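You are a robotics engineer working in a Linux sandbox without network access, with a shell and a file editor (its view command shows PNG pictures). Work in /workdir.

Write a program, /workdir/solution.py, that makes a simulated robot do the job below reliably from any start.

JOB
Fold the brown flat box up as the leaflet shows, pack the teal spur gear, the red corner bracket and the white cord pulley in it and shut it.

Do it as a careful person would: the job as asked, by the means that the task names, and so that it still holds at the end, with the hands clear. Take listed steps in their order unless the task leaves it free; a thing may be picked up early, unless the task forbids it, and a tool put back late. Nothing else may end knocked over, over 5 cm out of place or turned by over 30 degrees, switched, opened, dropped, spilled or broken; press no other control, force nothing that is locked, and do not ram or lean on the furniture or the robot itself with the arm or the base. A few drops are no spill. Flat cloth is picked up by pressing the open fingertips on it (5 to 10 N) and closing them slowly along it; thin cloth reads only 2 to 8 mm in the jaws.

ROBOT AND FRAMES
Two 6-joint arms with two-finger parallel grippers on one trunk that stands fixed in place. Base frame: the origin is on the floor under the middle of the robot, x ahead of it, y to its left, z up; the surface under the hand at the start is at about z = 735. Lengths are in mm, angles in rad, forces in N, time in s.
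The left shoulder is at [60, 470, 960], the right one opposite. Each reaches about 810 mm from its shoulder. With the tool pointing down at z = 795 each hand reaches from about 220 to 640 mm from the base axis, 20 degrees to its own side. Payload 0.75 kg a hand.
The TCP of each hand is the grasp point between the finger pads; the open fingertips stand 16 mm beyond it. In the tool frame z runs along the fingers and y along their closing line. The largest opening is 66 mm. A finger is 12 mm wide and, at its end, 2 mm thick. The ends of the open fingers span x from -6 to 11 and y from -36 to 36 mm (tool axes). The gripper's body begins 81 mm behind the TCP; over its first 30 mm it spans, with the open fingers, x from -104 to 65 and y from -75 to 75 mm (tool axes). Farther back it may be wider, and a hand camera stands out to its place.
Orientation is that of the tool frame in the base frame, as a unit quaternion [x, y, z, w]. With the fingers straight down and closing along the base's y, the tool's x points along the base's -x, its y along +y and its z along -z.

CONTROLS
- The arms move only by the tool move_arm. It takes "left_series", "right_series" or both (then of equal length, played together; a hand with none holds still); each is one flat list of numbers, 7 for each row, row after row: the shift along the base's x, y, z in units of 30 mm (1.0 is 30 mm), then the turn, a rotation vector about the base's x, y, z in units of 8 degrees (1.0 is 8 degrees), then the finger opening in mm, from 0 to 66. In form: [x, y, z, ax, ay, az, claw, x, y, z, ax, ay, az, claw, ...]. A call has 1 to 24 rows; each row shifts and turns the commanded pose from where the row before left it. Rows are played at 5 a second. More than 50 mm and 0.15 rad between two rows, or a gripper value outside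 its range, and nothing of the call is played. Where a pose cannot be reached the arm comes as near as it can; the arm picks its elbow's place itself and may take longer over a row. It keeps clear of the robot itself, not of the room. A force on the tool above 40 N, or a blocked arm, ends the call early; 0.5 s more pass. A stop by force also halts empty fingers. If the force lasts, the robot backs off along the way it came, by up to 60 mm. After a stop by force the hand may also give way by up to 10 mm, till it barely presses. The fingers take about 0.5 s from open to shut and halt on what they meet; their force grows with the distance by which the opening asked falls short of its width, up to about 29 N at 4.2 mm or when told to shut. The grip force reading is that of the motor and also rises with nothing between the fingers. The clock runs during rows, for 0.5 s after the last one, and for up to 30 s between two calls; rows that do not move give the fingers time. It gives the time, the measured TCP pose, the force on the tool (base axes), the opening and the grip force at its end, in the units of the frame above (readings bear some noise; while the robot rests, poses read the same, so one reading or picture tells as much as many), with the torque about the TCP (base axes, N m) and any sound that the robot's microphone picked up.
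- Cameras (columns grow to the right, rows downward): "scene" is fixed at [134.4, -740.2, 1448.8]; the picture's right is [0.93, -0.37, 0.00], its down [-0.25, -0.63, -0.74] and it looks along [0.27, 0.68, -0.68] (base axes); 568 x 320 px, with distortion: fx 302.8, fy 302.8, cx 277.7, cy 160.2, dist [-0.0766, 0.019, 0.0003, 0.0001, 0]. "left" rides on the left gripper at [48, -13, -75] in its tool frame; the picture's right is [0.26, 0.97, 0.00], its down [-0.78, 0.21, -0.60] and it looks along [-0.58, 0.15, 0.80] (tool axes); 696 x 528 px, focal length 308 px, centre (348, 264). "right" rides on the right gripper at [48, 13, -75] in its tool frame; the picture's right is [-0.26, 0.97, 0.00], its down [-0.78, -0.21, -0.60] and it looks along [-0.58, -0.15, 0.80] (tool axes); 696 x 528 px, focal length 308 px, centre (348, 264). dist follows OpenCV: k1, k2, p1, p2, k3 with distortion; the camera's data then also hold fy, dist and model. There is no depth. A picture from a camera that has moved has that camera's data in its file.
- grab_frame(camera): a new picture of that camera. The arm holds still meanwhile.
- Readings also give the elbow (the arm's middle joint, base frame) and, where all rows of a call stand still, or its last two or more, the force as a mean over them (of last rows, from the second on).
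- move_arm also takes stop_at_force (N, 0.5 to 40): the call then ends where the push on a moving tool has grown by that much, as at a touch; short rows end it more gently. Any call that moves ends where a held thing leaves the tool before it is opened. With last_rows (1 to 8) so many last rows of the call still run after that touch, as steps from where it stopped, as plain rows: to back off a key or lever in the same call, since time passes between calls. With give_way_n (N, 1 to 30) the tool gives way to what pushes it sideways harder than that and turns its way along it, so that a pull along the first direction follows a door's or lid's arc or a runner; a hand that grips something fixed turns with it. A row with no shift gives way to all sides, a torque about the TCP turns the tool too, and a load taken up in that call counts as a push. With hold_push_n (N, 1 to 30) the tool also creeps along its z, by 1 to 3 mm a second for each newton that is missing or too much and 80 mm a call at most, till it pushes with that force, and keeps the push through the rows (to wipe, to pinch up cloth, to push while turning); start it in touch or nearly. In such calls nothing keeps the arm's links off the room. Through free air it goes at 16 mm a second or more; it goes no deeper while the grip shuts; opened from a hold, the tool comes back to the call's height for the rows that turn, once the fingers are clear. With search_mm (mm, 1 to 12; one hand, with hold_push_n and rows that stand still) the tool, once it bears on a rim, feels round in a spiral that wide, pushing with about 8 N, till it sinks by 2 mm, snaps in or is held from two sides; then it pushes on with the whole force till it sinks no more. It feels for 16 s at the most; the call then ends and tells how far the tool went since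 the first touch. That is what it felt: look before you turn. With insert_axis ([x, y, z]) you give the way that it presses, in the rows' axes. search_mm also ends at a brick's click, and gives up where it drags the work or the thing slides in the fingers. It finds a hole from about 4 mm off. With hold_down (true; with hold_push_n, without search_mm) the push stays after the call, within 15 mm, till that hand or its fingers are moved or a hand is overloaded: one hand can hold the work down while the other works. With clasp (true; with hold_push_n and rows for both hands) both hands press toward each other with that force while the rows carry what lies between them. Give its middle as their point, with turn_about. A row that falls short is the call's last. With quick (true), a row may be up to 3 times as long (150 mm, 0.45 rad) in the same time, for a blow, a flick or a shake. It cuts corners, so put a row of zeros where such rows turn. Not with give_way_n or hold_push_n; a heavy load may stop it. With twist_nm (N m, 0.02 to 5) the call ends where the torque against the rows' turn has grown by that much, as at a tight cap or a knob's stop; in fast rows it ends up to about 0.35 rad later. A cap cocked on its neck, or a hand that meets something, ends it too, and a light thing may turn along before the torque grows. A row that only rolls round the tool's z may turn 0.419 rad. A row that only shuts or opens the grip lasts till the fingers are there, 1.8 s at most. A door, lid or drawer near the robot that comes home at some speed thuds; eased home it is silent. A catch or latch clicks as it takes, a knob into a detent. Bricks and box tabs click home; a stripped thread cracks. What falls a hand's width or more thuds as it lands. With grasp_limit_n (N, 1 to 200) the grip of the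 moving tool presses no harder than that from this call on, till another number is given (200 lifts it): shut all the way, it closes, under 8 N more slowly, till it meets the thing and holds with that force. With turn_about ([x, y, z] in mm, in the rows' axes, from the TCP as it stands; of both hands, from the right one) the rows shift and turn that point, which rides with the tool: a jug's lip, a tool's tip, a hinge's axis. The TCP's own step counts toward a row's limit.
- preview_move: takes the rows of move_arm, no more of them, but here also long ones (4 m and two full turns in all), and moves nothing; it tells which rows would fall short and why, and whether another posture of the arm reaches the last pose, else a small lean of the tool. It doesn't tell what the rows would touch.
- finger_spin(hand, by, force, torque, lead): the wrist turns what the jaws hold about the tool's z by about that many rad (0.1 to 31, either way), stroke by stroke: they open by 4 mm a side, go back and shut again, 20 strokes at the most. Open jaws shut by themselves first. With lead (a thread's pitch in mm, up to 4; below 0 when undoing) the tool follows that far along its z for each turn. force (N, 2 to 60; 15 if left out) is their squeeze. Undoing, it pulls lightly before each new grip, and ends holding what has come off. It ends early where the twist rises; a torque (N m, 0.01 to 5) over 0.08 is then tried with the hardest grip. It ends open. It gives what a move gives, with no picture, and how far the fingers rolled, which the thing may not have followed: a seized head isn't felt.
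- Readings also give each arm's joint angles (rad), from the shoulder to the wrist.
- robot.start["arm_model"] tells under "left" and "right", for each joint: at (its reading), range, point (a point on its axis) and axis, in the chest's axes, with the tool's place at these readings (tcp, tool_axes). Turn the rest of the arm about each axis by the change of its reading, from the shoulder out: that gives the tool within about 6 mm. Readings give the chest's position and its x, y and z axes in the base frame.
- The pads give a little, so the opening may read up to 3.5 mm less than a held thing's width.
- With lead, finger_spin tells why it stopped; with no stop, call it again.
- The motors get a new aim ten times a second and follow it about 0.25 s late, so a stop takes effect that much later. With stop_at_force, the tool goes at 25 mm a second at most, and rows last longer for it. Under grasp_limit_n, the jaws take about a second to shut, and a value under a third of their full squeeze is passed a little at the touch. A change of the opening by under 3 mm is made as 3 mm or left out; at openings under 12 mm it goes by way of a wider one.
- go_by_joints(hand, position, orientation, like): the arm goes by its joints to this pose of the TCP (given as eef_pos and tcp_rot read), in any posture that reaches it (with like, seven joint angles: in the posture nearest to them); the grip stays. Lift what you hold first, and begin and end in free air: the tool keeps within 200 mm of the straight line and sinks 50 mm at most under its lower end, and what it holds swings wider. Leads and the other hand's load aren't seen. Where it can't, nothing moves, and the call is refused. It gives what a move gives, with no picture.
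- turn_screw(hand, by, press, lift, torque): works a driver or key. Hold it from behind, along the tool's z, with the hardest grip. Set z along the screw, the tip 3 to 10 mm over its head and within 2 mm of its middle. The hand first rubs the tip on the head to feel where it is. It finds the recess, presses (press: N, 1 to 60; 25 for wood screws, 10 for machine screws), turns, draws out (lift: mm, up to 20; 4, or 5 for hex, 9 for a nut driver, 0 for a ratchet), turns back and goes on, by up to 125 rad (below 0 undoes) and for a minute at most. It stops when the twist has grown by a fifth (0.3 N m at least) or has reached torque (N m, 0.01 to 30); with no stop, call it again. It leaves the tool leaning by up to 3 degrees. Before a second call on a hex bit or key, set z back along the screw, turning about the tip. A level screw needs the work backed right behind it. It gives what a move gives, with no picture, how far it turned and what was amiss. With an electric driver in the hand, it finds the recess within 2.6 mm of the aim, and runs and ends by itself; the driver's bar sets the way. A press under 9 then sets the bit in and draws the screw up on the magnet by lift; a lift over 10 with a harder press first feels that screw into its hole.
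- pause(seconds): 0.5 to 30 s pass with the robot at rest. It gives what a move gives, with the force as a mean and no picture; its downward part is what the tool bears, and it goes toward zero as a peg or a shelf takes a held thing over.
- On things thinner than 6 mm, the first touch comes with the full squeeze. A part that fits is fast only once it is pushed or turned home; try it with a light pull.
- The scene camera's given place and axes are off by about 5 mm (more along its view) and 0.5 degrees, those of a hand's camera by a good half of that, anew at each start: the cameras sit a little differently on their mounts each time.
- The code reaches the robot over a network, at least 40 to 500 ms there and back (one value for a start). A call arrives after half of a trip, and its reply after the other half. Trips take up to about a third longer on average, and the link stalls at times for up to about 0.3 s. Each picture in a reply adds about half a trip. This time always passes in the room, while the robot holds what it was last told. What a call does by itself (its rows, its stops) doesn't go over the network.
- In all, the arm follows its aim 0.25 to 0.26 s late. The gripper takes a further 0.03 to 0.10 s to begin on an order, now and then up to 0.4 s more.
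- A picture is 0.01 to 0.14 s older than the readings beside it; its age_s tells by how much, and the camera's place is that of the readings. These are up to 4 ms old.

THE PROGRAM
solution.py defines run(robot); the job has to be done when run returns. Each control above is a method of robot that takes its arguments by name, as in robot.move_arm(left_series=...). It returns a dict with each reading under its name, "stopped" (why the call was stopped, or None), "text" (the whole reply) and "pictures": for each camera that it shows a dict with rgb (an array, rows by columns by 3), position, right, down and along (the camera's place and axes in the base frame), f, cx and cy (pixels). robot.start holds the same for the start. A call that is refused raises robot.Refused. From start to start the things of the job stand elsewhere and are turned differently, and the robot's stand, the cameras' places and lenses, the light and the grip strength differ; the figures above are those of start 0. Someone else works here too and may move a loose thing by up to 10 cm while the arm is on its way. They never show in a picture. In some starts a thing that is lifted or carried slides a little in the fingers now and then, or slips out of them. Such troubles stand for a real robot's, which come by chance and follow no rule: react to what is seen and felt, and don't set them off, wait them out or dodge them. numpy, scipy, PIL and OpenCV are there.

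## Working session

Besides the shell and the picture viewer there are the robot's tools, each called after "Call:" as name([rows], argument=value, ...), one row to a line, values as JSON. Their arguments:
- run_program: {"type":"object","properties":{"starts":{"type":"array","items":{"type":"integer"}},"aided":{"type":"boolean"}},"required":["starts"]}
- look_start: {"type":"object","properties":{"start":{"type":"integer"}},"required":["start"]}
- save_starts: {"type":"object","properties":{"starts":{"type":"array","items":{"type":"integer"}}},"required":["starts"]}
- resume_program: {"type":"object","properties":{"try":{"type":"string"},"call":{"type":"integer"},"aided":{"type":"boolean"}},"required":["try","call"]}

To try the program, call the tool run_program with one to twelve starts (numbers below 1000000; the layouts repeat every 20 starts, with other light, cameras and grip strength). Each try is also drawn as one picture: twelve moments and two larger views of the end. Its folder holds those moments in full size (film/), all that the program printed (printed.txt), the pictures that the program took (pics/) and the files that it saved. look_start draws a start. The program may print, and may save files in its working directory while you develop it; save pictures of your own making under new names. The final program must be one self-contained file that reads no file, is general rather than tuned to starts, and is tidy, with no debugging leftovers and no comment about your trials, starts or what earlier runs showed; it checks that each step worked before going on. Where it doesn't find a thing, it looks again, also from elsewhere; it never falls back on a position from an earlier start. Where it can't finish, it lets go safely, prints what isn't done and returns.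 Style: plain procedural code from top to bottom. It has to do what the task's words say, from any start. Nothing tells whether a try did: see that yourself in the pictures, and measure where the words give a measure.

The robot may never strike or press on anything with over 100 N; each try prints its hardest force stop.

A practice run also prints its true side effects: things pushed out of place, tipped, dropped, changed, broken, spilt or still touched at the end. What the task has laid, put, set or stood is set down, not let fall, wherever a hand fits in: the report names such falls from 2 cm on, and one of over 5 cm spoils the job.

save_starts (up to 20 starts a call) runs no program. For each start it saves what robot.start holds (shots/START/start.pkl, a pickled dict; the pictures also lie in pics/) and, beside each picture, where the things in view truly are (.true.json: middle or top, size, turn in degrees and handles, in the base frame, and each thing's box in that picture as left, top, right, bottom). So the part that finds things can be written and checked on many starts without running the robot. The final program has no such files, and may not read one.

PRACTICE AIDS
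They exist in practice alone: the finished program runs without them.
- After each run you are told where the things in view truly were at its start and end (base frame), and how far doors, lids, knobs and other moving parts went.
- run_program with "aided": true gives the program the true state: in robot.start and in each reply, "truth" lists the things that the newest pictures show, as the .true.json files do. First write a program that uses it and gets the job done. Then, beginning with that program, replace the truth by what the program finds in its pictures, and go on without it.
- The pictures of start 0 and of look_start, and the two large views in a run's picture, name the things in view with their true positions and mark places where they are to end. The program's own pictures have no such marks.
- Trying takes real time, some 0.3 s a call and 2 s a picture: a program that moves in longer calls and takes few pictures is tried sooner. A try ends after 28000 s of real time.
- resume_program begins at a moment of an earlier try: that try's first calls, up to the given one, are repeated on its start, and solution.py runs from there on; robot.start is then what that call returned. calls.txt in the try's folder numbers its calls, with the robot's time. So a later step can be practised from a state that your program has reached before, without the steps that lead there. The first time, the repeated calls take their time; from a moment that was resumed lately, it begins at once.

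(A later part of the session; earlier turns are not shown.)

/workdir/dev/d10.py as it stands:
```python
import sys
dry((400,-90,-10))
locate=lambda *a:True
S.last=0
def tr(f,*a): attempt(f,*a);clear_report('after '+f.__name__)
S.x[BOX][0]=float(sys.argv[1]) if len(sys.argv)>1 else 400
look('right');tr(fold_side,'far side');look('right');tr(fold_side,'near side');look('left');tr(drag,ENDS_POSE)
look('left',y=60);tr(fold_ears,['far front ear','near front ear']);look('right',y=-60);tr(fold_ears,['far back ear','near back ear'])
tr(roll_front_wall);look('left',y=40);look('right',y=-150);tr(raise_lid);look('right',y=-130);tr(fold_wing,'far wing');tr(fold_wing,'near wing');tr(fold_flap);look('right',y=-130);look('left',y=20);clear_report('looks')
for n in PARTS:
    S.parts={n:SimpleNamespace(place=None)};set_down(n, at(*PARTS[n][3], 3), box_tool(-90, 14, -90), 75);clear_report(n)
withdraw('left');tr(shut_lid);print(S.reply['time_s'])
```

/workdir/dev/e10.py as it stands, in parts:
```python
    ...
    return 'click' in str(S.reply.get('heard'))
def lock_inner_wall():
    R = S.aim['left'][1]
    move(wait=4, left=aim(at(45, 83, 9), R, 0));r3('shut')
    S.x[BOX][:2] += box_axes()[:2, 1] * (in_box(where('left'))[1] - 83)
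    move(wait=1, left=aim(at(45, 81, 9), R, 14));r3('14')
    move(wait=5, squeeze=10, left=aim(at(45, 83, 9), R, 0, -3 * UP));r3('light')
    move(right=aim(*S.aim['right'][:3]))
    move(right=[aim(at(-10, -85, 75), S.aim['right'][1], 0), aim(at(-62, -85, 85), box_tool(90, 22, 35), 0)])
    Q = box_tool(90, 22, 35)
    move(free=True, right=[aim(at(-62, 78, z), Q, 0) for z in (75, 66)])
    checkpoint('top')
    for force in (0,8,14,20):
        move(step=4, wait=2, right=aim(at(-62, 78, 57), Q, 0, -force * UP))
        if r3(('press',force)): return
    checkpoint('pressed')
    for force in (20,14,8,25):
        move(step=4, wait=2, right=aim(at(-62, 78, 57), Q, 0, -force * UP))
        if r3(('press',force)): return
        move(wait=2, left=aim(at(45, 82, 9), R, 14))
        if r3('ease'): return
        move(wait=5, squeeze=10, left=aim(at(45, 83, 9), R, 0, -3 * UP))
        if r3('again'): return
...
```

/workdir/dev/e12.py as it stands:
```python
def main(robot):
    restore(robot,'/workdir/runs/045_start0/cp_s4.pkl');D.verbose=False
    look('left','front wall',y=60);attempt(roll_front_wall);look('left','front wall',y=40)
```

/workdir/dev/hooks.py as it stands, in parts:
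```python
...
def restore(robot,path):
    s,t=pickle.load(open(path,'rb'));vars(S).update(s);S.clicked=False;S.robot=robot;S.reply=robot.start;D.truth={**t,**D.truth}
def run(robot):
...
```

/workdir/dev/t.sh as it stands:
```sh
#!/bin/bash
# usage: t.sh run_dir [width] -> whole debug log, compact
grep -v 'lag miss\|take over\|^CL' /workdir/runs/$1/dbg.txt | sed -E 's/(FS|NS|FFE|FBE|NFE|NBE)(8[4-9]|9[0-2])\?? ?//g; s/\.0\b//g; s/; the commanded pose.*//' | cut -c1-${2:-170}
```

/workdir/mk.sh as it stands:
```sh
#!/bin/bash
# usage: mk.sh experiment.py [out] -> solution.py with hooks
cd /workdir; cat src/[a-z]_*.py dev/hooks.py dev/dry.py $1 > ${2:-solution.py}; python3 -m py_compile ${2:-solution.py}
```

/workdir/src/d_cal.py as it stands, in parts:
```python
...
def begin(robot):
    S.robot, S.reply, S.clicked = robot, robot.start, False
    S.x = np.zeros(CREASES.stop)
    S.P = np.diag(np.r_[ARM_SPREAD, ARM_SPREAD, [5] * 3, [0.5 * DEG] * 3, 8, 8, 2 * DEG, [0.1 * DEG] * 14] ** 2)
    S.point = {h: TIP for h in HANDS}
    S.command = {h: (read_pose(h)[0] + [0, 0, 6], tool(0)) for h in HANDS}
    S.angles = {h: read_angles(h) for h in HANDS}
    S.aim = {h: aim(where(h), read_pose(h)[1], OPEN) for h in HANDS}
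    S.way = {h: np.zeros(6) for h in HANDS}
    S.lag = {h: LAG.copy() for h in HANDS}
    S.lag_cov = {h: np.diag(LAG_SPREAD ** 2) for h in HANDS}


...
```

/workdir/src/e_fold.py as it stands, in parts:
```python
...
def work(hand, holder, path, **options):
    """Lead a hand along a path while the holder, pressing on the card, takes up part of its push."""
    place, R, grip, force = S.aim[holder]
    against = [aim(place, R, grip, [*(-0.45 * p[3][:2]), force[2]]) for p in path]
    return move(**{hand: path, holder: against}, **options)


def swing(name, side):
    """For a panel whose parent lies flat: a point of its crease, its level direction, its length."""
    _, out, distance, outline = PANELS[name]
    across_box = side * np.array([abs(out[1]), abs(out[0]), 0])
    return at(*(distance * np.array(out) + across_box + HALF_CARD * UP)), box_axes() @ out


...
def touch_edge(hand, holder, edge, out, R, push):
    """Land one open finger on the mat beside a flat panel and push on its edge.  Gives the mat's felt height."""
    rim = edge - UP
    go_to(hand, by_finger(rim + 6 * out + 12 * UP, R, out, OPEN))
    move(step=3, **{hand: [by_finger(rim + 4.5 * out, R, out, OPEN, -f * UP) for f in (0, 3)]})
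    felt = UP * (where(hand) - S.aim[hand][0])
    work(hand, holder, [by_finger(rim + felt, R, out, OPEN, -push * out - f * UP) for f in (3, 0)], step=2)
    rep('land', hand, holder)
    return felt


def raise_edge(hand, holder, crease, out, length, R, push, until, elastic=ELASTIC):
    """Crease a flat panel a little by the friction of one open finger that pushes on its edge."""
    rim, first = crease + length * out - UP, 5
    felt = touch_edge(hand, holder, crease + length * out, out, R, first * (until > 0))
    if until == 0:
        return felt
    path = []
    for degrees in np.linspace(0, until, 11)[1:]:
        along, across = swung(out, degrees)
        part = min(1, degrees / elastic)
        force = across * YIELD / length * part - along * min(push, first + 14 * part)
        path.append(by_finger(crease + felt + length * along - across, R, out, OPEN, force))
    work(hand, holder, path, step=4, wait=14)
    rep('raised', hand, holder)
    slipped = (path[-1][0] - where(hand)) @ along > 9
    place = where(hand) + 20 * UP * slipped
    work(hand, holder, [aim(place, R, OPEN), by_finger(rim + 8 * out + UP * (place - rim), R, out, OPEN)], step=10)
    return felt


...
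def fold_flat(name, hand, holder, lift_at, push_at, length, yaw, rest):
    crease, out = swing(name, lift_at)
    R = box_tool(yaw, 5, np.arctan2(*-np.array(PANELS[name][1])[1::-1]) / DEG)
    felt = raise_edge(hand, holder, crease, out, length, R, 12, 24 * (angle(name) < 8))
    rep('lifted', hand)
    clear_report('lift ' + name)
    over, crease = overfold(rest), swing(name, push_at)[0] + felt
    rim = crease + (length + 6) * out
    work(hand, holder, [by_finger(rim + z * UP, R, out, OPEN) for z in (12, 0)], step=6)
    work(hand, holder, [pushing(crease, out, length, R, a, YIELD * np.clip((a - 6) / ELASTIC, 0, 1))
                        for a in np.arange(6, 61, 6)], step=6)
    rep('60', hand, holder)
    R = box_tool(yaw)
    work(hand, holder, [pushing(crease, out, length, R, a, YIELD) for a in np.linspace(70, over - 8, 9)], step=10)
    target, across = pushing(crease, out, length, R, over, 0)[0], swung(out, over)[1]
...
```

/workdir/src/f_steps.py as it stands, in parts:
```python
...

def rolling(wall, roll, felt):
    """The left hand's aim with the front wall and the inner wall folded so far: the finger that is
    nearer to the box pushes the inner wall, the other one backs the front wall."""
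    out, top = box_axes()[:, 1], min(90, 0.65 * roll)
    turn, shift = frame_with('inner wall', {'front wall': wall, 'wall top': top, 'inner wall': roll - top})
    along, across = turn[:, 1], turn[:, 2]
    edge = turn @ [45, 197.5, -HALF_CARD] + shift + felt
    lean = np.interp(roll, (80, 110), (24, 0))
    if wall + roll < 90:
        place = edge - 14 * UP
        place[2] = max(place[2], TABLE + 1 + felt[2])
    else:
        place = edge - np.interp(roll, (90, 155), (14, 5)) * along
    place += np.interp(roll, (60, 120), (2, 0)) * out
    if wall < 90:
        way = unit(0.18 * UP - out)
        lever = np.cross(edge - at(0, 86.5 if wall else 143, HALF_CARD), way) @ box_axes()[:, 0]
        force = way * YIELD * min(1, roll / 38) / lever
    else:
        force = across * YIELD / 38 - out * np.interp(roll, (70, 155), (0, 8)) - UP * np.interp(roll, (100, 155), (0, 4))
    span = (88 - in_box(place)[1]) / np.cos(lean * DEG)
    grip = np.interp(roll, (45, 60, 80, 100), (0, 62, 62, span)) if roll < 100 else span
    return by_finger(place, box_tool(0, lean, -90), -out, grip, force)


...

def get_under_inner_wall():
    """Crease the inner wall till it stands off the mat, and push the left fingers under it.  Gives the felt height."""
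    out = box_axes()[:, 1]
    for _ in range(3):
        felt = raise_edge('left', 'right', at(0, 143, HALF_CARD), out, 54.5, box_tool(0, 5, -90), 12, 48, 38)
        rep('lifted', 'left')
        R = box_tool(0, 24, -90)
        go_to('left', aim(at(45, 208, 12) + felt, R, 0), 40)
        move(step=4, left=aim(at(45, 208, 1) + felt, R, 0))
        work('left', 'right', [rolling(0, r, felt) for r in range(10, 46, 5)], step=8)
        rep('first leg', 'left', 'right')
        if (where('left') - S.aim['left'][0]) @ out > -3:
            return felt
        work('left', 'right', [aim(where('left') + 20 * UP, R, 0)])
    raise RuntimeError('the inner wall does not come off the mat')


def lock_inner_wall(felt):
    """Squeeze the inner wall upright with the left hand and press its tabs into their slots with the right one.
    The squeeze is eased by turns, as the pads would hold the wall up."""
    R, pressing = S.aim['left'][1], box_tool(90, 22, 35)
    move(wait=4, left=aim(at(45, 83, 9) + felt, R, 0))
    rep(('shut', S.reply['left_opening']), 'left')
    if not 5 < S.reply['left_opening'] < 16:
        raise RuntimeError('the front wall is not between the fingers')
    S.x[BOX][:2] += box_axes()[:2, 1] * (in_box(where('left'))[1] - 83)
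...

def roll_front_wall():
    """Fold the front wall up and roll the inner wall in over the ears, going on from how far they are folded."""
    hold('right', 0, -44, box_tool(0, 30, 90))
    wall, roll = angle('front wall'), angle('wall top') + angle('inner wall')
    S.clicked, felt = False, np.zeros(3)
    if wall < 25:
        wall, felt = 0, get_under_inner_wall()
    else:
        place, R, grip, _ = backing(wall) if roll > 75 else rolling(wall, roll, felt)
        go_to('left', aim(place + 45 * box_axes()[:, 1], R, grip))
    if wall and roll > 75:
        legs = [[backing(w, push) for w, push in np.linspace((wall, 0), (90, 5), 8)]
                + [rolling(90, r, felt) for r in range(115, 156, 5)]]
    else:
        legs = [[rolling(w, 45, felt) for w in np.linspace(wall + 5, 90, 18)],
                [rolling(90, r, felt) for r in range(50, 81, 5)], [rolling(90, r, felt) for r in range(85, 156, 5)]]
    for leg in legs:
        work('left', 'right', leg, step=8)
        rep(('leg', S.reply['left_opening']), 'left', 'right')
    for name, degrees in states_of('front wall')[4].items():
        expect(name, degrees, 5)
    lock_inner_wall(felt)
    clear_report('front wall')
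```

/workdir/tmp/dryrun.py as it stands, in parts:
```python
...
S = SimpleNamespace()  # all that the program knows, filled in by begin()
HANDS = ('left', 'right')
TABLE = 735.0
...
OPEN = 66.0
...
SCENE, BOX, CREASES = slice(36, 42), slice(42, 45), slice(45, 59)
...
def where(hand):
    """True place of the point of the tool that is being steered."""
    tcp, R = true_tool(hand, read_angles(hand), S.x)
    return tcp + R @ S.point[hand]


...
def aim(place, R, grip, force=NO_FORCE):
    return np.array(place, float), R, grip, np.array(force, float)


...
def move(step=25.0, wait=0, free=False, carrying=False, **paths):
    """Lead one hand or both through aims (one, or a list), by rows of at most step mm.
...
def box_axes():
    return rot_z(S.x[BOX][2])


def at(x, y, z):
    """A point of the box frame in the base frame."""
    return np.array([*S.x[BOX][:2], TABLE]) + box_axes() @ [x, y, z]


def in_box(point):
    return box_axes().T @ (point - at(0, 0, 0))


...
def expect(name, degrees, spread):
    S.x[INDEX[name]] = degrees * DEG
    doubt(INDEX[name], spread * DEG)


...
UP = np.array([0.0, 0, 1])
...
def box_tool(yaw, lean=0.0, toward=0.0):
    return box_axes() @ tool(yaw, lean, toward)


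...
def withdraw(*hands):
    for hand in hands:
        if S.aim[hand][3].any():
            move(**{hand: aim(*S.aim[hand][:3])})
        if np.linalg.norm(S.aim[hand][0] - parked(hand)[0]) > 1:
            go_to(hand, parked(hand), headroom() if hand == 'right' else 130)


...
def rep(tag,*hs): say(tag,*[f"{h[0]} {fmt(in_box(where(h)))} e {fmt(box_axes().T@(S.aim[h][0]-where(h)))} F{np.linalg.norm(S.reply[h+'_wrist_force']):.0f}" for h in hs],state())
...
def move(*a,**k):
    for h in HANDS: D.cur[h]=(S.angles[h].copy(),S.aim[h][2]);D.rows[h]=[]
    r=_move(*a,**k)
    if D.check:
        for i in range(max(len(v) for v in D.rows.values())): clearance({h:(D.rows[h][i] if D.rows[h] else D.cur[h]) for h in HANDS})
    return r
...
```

```bash
cd /workdir; dev/t.sh 049_start0
```

```text
  scan -0 -> {'front wall': 52, 'wall top': 41, 'inner wall': 69} 27160
look left True 94 E[369.8,-9.6,0.9 NFE83 FW52 WT40 IW68] T[370,-8,1 FW52 WT41 IW69]
  ! 8 stopped in row 4 (left hand): the held thing left the tool
  ! 9 stopped in row 3 (left hand): the held thing left the tool
('leg', 28.3) l 40.6,74.5,5.1 e 4.4,-1.2,8.2 F7 r -0.2,-40.3,5.9 e 0.2,-3.7,-1.9 F27 T[370,-8,1 FW89 WT56 IW102]
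('shut', 8.4) l 42.6,82.3,4.7 e 2.4,0.7,4.3 F17 T[371,-9,0 FW90 WT63 IW117]
('press', 20, 8.5) l 47.9,86,7.2 e -2.9,-3,1.8 F4 r -65.7,76.7,48.9 e 3.7,1.3,8.1 F21 T[375,-6,0 tilt1 FW90 WT63 IW116]
('press', 20, 13.5) l 47.1,83.8,7.7 e -2.1,-0.8,1.3 F3 r -64,67.7,32.1 e 2,10.3,24.9 F10 T[374,-6,-1 FW90 WT66 IW109]
('press', 20, 8.4) l 46.8,83.5,7.8 e -1.8,-0.5,1.2 F6 r -64,66.8,31.6 e 2,11.2,25.4 F11 T[373,-8,-2 FW90 WT71 IW109]
('press', 20, 12.4) l 45.7,84.1,8.1 e -0.7,-1.1,0.9 F1 r -64.8,65.3,28.2 e 2.8,12.7,28.8 F10 T[370,-6,-1 FW90 WT64 IW112]
('press', 23, 8.4) l 45.4,83.7,8.3 e -0.4,-0.7,0.7 F8 r -64.7,64,27.4 e 2.7,14,29.6 F12 T[369,-7,-2 tilt1 FW90 WT70 IW110]
('press', 23, 15.3) l 44.9,82.5,8.6 e 0.1,0.5,0.4 F6 r -65.6,62.1,23.8 e 3.6,15.9,33.2 F9 T[366,-6,-1 FW90 WT63 IW111]
('press', 25, 8.4) l 44.1,81.6,8.8 e 0.9,1.4,0.2 F3 r -63.9,58,19.6 e 1.9,20,37.4 F11 T[364,-9,-2 tilt1 FW90 WT71 IW109]
('press', 25, 13.5) l 43.9,82,8.9 e 1.1,1,0.1 F2 r -65,56.2,16.1 e 3,21.8,40.9 F9 T[362,-7,-2 tilt1 FW90 WT64 IW111]
('press', 27, 8.5) l 43.1,81.4,9 e 1.9,1.6,-0 F4 r -64.6,54.3,12.6 e 2.6,23.7,44.4 F10 T[360,-9,-2 tilt1 FW90 WT71 IW109]
('press', 27, 13) l 43,80.4,9.3 e 2,2.6,-0.3 F3 r -66.9,51.2,7.1 e 4.9,26.8,49.9 F7 T[356,-8,-2 FW90 WT64 IW112]
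open l 45,82.4,7 e -0,-1.4,2 F13 r -66,69.7,32.5 e 4,8.3,24.5 F6 T[358,6,-2 FW87 WT52 IW91]
look left True 78 E[389.5,43.4,10.7 NFE83 FW52 WT30 IW79] T[389,44,11 NS83 FW52 WT38 IW70]
real 143 calls 34
```

```bash
cd /workdir; cat > dev/ed.py <<'EOF'
def sub(f,a,b):
    f='/workdir/'+f;s=open(f).read(); assert s.count(a)==1,(f,a,s.count(a)); open(f,'w').write(s.replace(a,b))
def between(f,a,b,new):
    f='/workdir/'+f;s=open(f).read();i=s.index(a);j=s.index(b,i) if b else len(s);open(f,'w').write(s[:i]+new+s[j:])
EOF
python3 - <<'EOF'
exec(open('/workdir/dev/ed.py').read())
between('src/f_steps.py','def lock_inner_wall','def roll_front_wall','''def press_wall_top(y):
    """Press the right hand on the top of the wall that the left one pinches, till the tabs click.  The pinch is
    eased by turns, as its pads hold the inner wall up.  Tells whether the fingertips stayed on the top."""
    pinch, R = S.aim['left'][:2]
    top, pressing = at(-62, in_box(where('left'))[1] + y, 57), box_tool(90, 22, 35)
    move(free=True, right=[aim(top + z * UP, pressing, 0) for z in (18, 9)])
    move(step=4, right=[aim(top, pressing, 0, -force * UP) for force in (0, 8)])
    rep('on top', 'left', 'right')
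    for force, grip in ((force, grip) for force in (20, 20, 23, 25, 27) for grip in (0, 14)):
        if where('right')[2] < TABLE + 52:
            move(left=aim(pinch, R, 0), right=aim(where('right'), pressing, 0))
            move(right=aim(where('right') - pressing[:, 2] * (TABLE + 78 - where('right')[2]), pressing, 0))
            return False
        if not S.clicked:
            move(wait=3, left=aim(pinch, R, grip), right=aim(top, pressing, 0, -force * UP))
            rep(('press', force, S.reply['left_opening']), 'left', 'right')
    move(right=aim(top, pressing, 0, -3 * UP))
    return True


def lock_inner_wall(felt):
    """Squeeze the inner wall upright and press its tabs home in their slots."""
    R = S.aim['left'][1]
    move(wait=4, left=aim(at(45, 83, 9) + felt, R, 0))
    rep(('shut', S.reply['left_opening']), 'left')
    if not 5 < S.reply['left_opening'] < 16:
        raise RuntimeError('the front wall is not between the fingers')
    move(left=aim(at(45, in_box(where('left'))[1], 9) + felt, R, 0), right=aim(*S.aim['right'][:3]))
    move(right=[aim(at(-10, -85, 75), S.aim['right'][1], 0), aim(at(-62, -85, 85), box_tool(90, 22, 35), 0)])
    on_top = any(press_wall_top(y) for y in (-1.5, 2, -5))
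    S.x[BOX][:2] += box_axes()[:2, 1] * (in_box(where('left'))[1] - 83)
    move(wait=3, left=aim(at(45, 81, 9) + felt, R, 40))
    rep('open', 'left', 'right')
    move(left=[aim(at(*p), R, 40) for p in ((58, 83, 22), (82, 83, 72), (90, 200, 120))])
    withdraw('left')
    if S.clicked:
        move(wait=8, right=aim(*S.aim['right'][:3], -21 * UP * on_top))
        rep('home', 'right')
        for name in ('front wall', 'wall top', 'inner wall'):
            expect(name, 90, 2)


''')
EOF
./mk.sh dev/e12.py
```

```text
(no output)
```

Call:
resume_program(try="045_start0", call=289, aided=true)

```text
start 0: the program ran to its end; ended at 753 s after 17 calls; force stops 0; side effects: none; picture: runs/050_start0/film.png
truly, at the start (base frame, mm): brown flat box middle [399.0, -103.0, 736.0], turned -178.0 degrees; teal spur gear middle [566.0, 233.0, 743.0], turned -23.0 degrees; brown flat box inside top [399.0, -104.0, 738.0], turned -178.0 degrees; red corner bracket middle [398.0, 203.0, 743.0], turned -174.0 degrees; white cord pulley middle [473.0, 208.0, 743.0], turned -98.0 degrees; brown flat box right front ear middle [277.0, 6.0, 736.0], turned to -0.0 degrees (shut 90.0, open 0.0); brown flat box right side middle [281.0, -107.0, 736.0], turned to 0.0 degrees (shut 90.0, open 0.0); brown flat box front wall middle [395.0, 11.0, 736.0], turned to -0.0 degrees (shut 90.0, open 0.0); brown flat box inner wall middle [392.0, 70.0, 736.0], turned to -0.0 degrees (shut 90.0, open 0.0); brown flat box wall top middle [393.0, 40.0, 736.0], turned to -0.0 degrees (shut 90.0, open 0.0); brown flat box right back ear middle [285.0, -219.0, 736.0], turned to 0.0 degrees (shut 90.0, open 0.0); brown flat box back wall middle [403.0, -216.0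, 736.0], turned to -0.0 degrees (shut 90.0, open 0.0); brown flat box left front ear middle [513.0, 14.0, 736.0], turned to -0.0 degrees (shut 90.0, open 0.0); brown flat box left side middle [517.0, -98.0, 736.0], turned to 0.0 degrees (shut 90.0, open 0.0); brown flat box left back ear middle [521.0, -211.0, 736.0], turned to 0.0 degrees (shut 90.0, open 0.0); brown flat box right lid wing middle [299.0, -331.0, 736.0], turned to 0.0 degrees (shut 90.0, open 0.0)
truly, at the end (base frame, mm): brown flat box middle [337.0, 44.0, 737.0], turned -177.0 degrees; teal spur gear middle [566.0, 233.0, 743.0], turned -23.0 degrees; brown flat box inside top [337.0, 42.0, 738.0], turned -177.0 degrees; white cord pulley middle [473.0, 208.0, 743.0], turned -98.0 degrees; brown flat box lid flap middle [352.0, -281.0, 737.0], turned to 0.2 degrees (shut 90.0, open 0.0); brown flat box wall top middle [331.0, 164.0, 781.0], turned to 39.2 degrees (shut 90.0, open 0.0); brown flat box inner wall middle [333.0, 139.0, 791.0], turned to 74.5 degrees (shut 90.0, open 0.0); brown flat box right lid wing middle [240.0, -186.0, 737.0], turned to 0.3 degrees (shut 90.0, open 0.0); brown flat box front wall middle [332.0, 147.0, 757.0], turned to 50.5 degrees (shut 90.0, open 0.0); brown flat box lid middle [347.0, -177.0, 736.0], turned to 0.0 degrees (shut 90.0, open 0.0); brown flat box right front ear middle [270.0, 125.0, 764.0], turned to 86.8 degrees (shut 90.0, open 0.0); brown flat box left front ear middle [396.0, 131.0, 764.0], turned to 87.0 degrees (shut 90.0, open 0.0); brown flat box left lid wing middle [455.0, -176.0, 737.0], turned to 0.1 degrees (shut 90.0, open 0.0); brown flat box right back ear middle [277.0, -44.0, 764.0], turned to 86.3 degrees (shut 90.0, open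 0.0); brown flat box back wall middle [342.0, -70.0, 737.0], turned to -0.0 degrees (shut 90.0, open 0.0); brown flat box right side middle [244.0, 39.0, 763.0], turned to 87.2 degrees (shut 90.0, open 0.0)
truly, parts that move: brown flat box right front ear turns from 90 (shut) to 0 (open) degrees: -0 at the start, -0 to 89.6 on the way, 86.8 at the end; brown flat box right side turns from 90 (shut) to 0 (open) degrees: 0 at the start, 0 to 89.2 on the way, 87.2 at the end; brown flat box front wall turns from 90 (shut) to 0 (open) degrees: -0 at the start, -0 to 89.6 on the way, 50.5 at the end; brown flat box inner wall turns from 90 (shut) to 0 (open) degrees: -0 at the start, -0 to 126.5 on the way, 74.5 at the end; brown flat box wall top turns from 90 (shut) to 0 (open) degrees: -0 at the start, -0 to 43.7 on the way, 39.2 at the end; brown flat box right back ear turns from 90 (shut) to 0 (open) degrees: 0 at the start, 0 to 86.8 on the way, 86.3 at the end; brown flat box back wall turns from 90 (shut) to 0 (open) degrees: -0 at the start, -0 to 0.4 on the way, -0 at the end; brown flat box left front ear turns from 90 (shut) to 0 (open) degrees: -0 at the start, -0 to 87 on the way, 87 at the end
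```

```bash
cd /workdir; dev/t.sh 050_start0
```

```text
  scan -0 -> {'front wall': 52, 'wall top': 41, 'inner wall': 69} 26981
look left True 94 E[369.8,-9.6,0.9 NFE83 FW52 WT40 IW68] T[370,-8,1 FW52 WT41 IW69]
  ! 7 stopped in row 24 (left hand): the held thing left the tool
('leg', 30) l 35.3,71.3,3.5 e 9.7,2,9.8 F10 r -1.3,-43.3,5.6 e 1.3,-0.7,-1.6 F18 T[369,-10,1 FW89 WT36 IW117]
('shut', 27.4) l 33.4,72.9,2.8 e 11.6,10.1,6.2 F25 T[367,-10,1 FW90 WT29 IW126]
TROUBLE roll_front_wall () the front wall is not between the fingers T[367,-10,1 FW90 WT29 IW126]
look left True 92 E[337.1,41.8,2.7 NFE83 FW50 WT32 IW81] T[337,44,3 FW50 WT39 IW74]
real 71 calls 17
```

```bash
cd /workdir; python3 - <<'EOF'
exec(open('/workdir/dev/ed.py').read())
import re
f='/workdir/src/f_steps.py';s=open(f).read()
s=s.replace("def rolling(wall, roll, felt):","def rolling(wall, roll):").replace(", felt) for",") for").replace("rolling(wall, roll, felt)","rolling(wall, roll)")
s=s.replace("    out, top = box_axes()[:, 1], min(90, 0.65 * roll)\n","    out, top, felt = box_axes()[:, 1], min(90, 0.65 * roll), S.felt['left']\n")
s=s.replace("  Gives the felt height.","").replace("        felt = raise_edge(","        raise_edge(").replace("            return felt\n","            return\n")
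s=s.replace("at(45, 208, 12) + felt","at(45, 208, 12) + S.felt['left']").replace("at(45, 208, 1) + felt","at(45, 208, 1) + S.felt['left']")
s=s.replace("S.clicked, felt = False, np.zeros(3)","S.clicked = False").replace("        wall, felt = 0, get_under_inner_wall()\n","        get_under_inner_wall()\n")
s=s.replace("if wall and roll > 75:","if wall >= 25 and roll > 75:").replace("lock_inner_wall(felt)","lock_inner_wall()")
open(f,'w').write(s)
sub('src/f_steps.py',"""    R = S.aim['left'][1]
    move(wait=4, left=aim(at(45, 83, 9) + felt, R, 0))
    rep(('shut', S.reply['left_opening']), 'left')
""","""    R, felt = S.aim['left'][1], S.felt['left']
    for again in range(3):
        if again:
            work('left', 'right', [rolling(90, r) for r in (135, 115, *range(120, 156, 5))], step=8)
        move(wait=4, left=aim(at(45, 83, 9) + felt, R, 0))
        rep(('shut', S.reply['left_opening']), 'left')
        if S.reply['left_opening'] < 16:
            break
""")
f='src/e_fold.py'
sub(f,"push on its edge.  Gives the mat's felt height.","push on its edge.  Notes the mat's felt height.")
sub(f,"    felt = UP * (where(hand) - S.aim[hand][0])\n","    felt = S.felt[hand] = UP * (where(hand) - S.aim[hand][0])\n")
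sub(f,"    rep('land', hand, holder)\n    return felt\n","    rep('land', hand, holder)\n")
sub(f,"""    felt = touch_edge(hand, holder, crease + length * out, out, R, first * (until > 0))
    if until == 0:
        return felt
""","""    touch_edge(hand, holder, crease + length * out, out, R, first * (until > 0))
    if until == 0:
        return
""")
sub(f,"crease + felt + length * along - across","crease + S.felt[hand] + length * along - across")
sub(f,"R, out, OPEN)], step=10)\n    return felt\n","R, out, OPEN)], step=10)\n")
sub(f,"    felt = raise_edge(hand","    raise_edge(hand")
sub(f,"swing(name, push_at)[0] + felt","swing(name, push_at)[0] + S.felt[hand]")
sub('src/d_cal.py',"    S.way = {h","    S.felt = {h: np.zeros(3) for h in HANDS}\n    S.way = {h")
sub('dev/hooks.py',"vars(S).update(s);","S.felt={h:np.array([0,0,2.5]) for h in HANDS};vars(S).update(s);")
EOF
./dry.sh dev/d10.py | tail -3; ./mk.sh dev/full.py
```

```text
CL shut card=-27(rmotor/L)
CL after shut_lid
793.8000000000005
```

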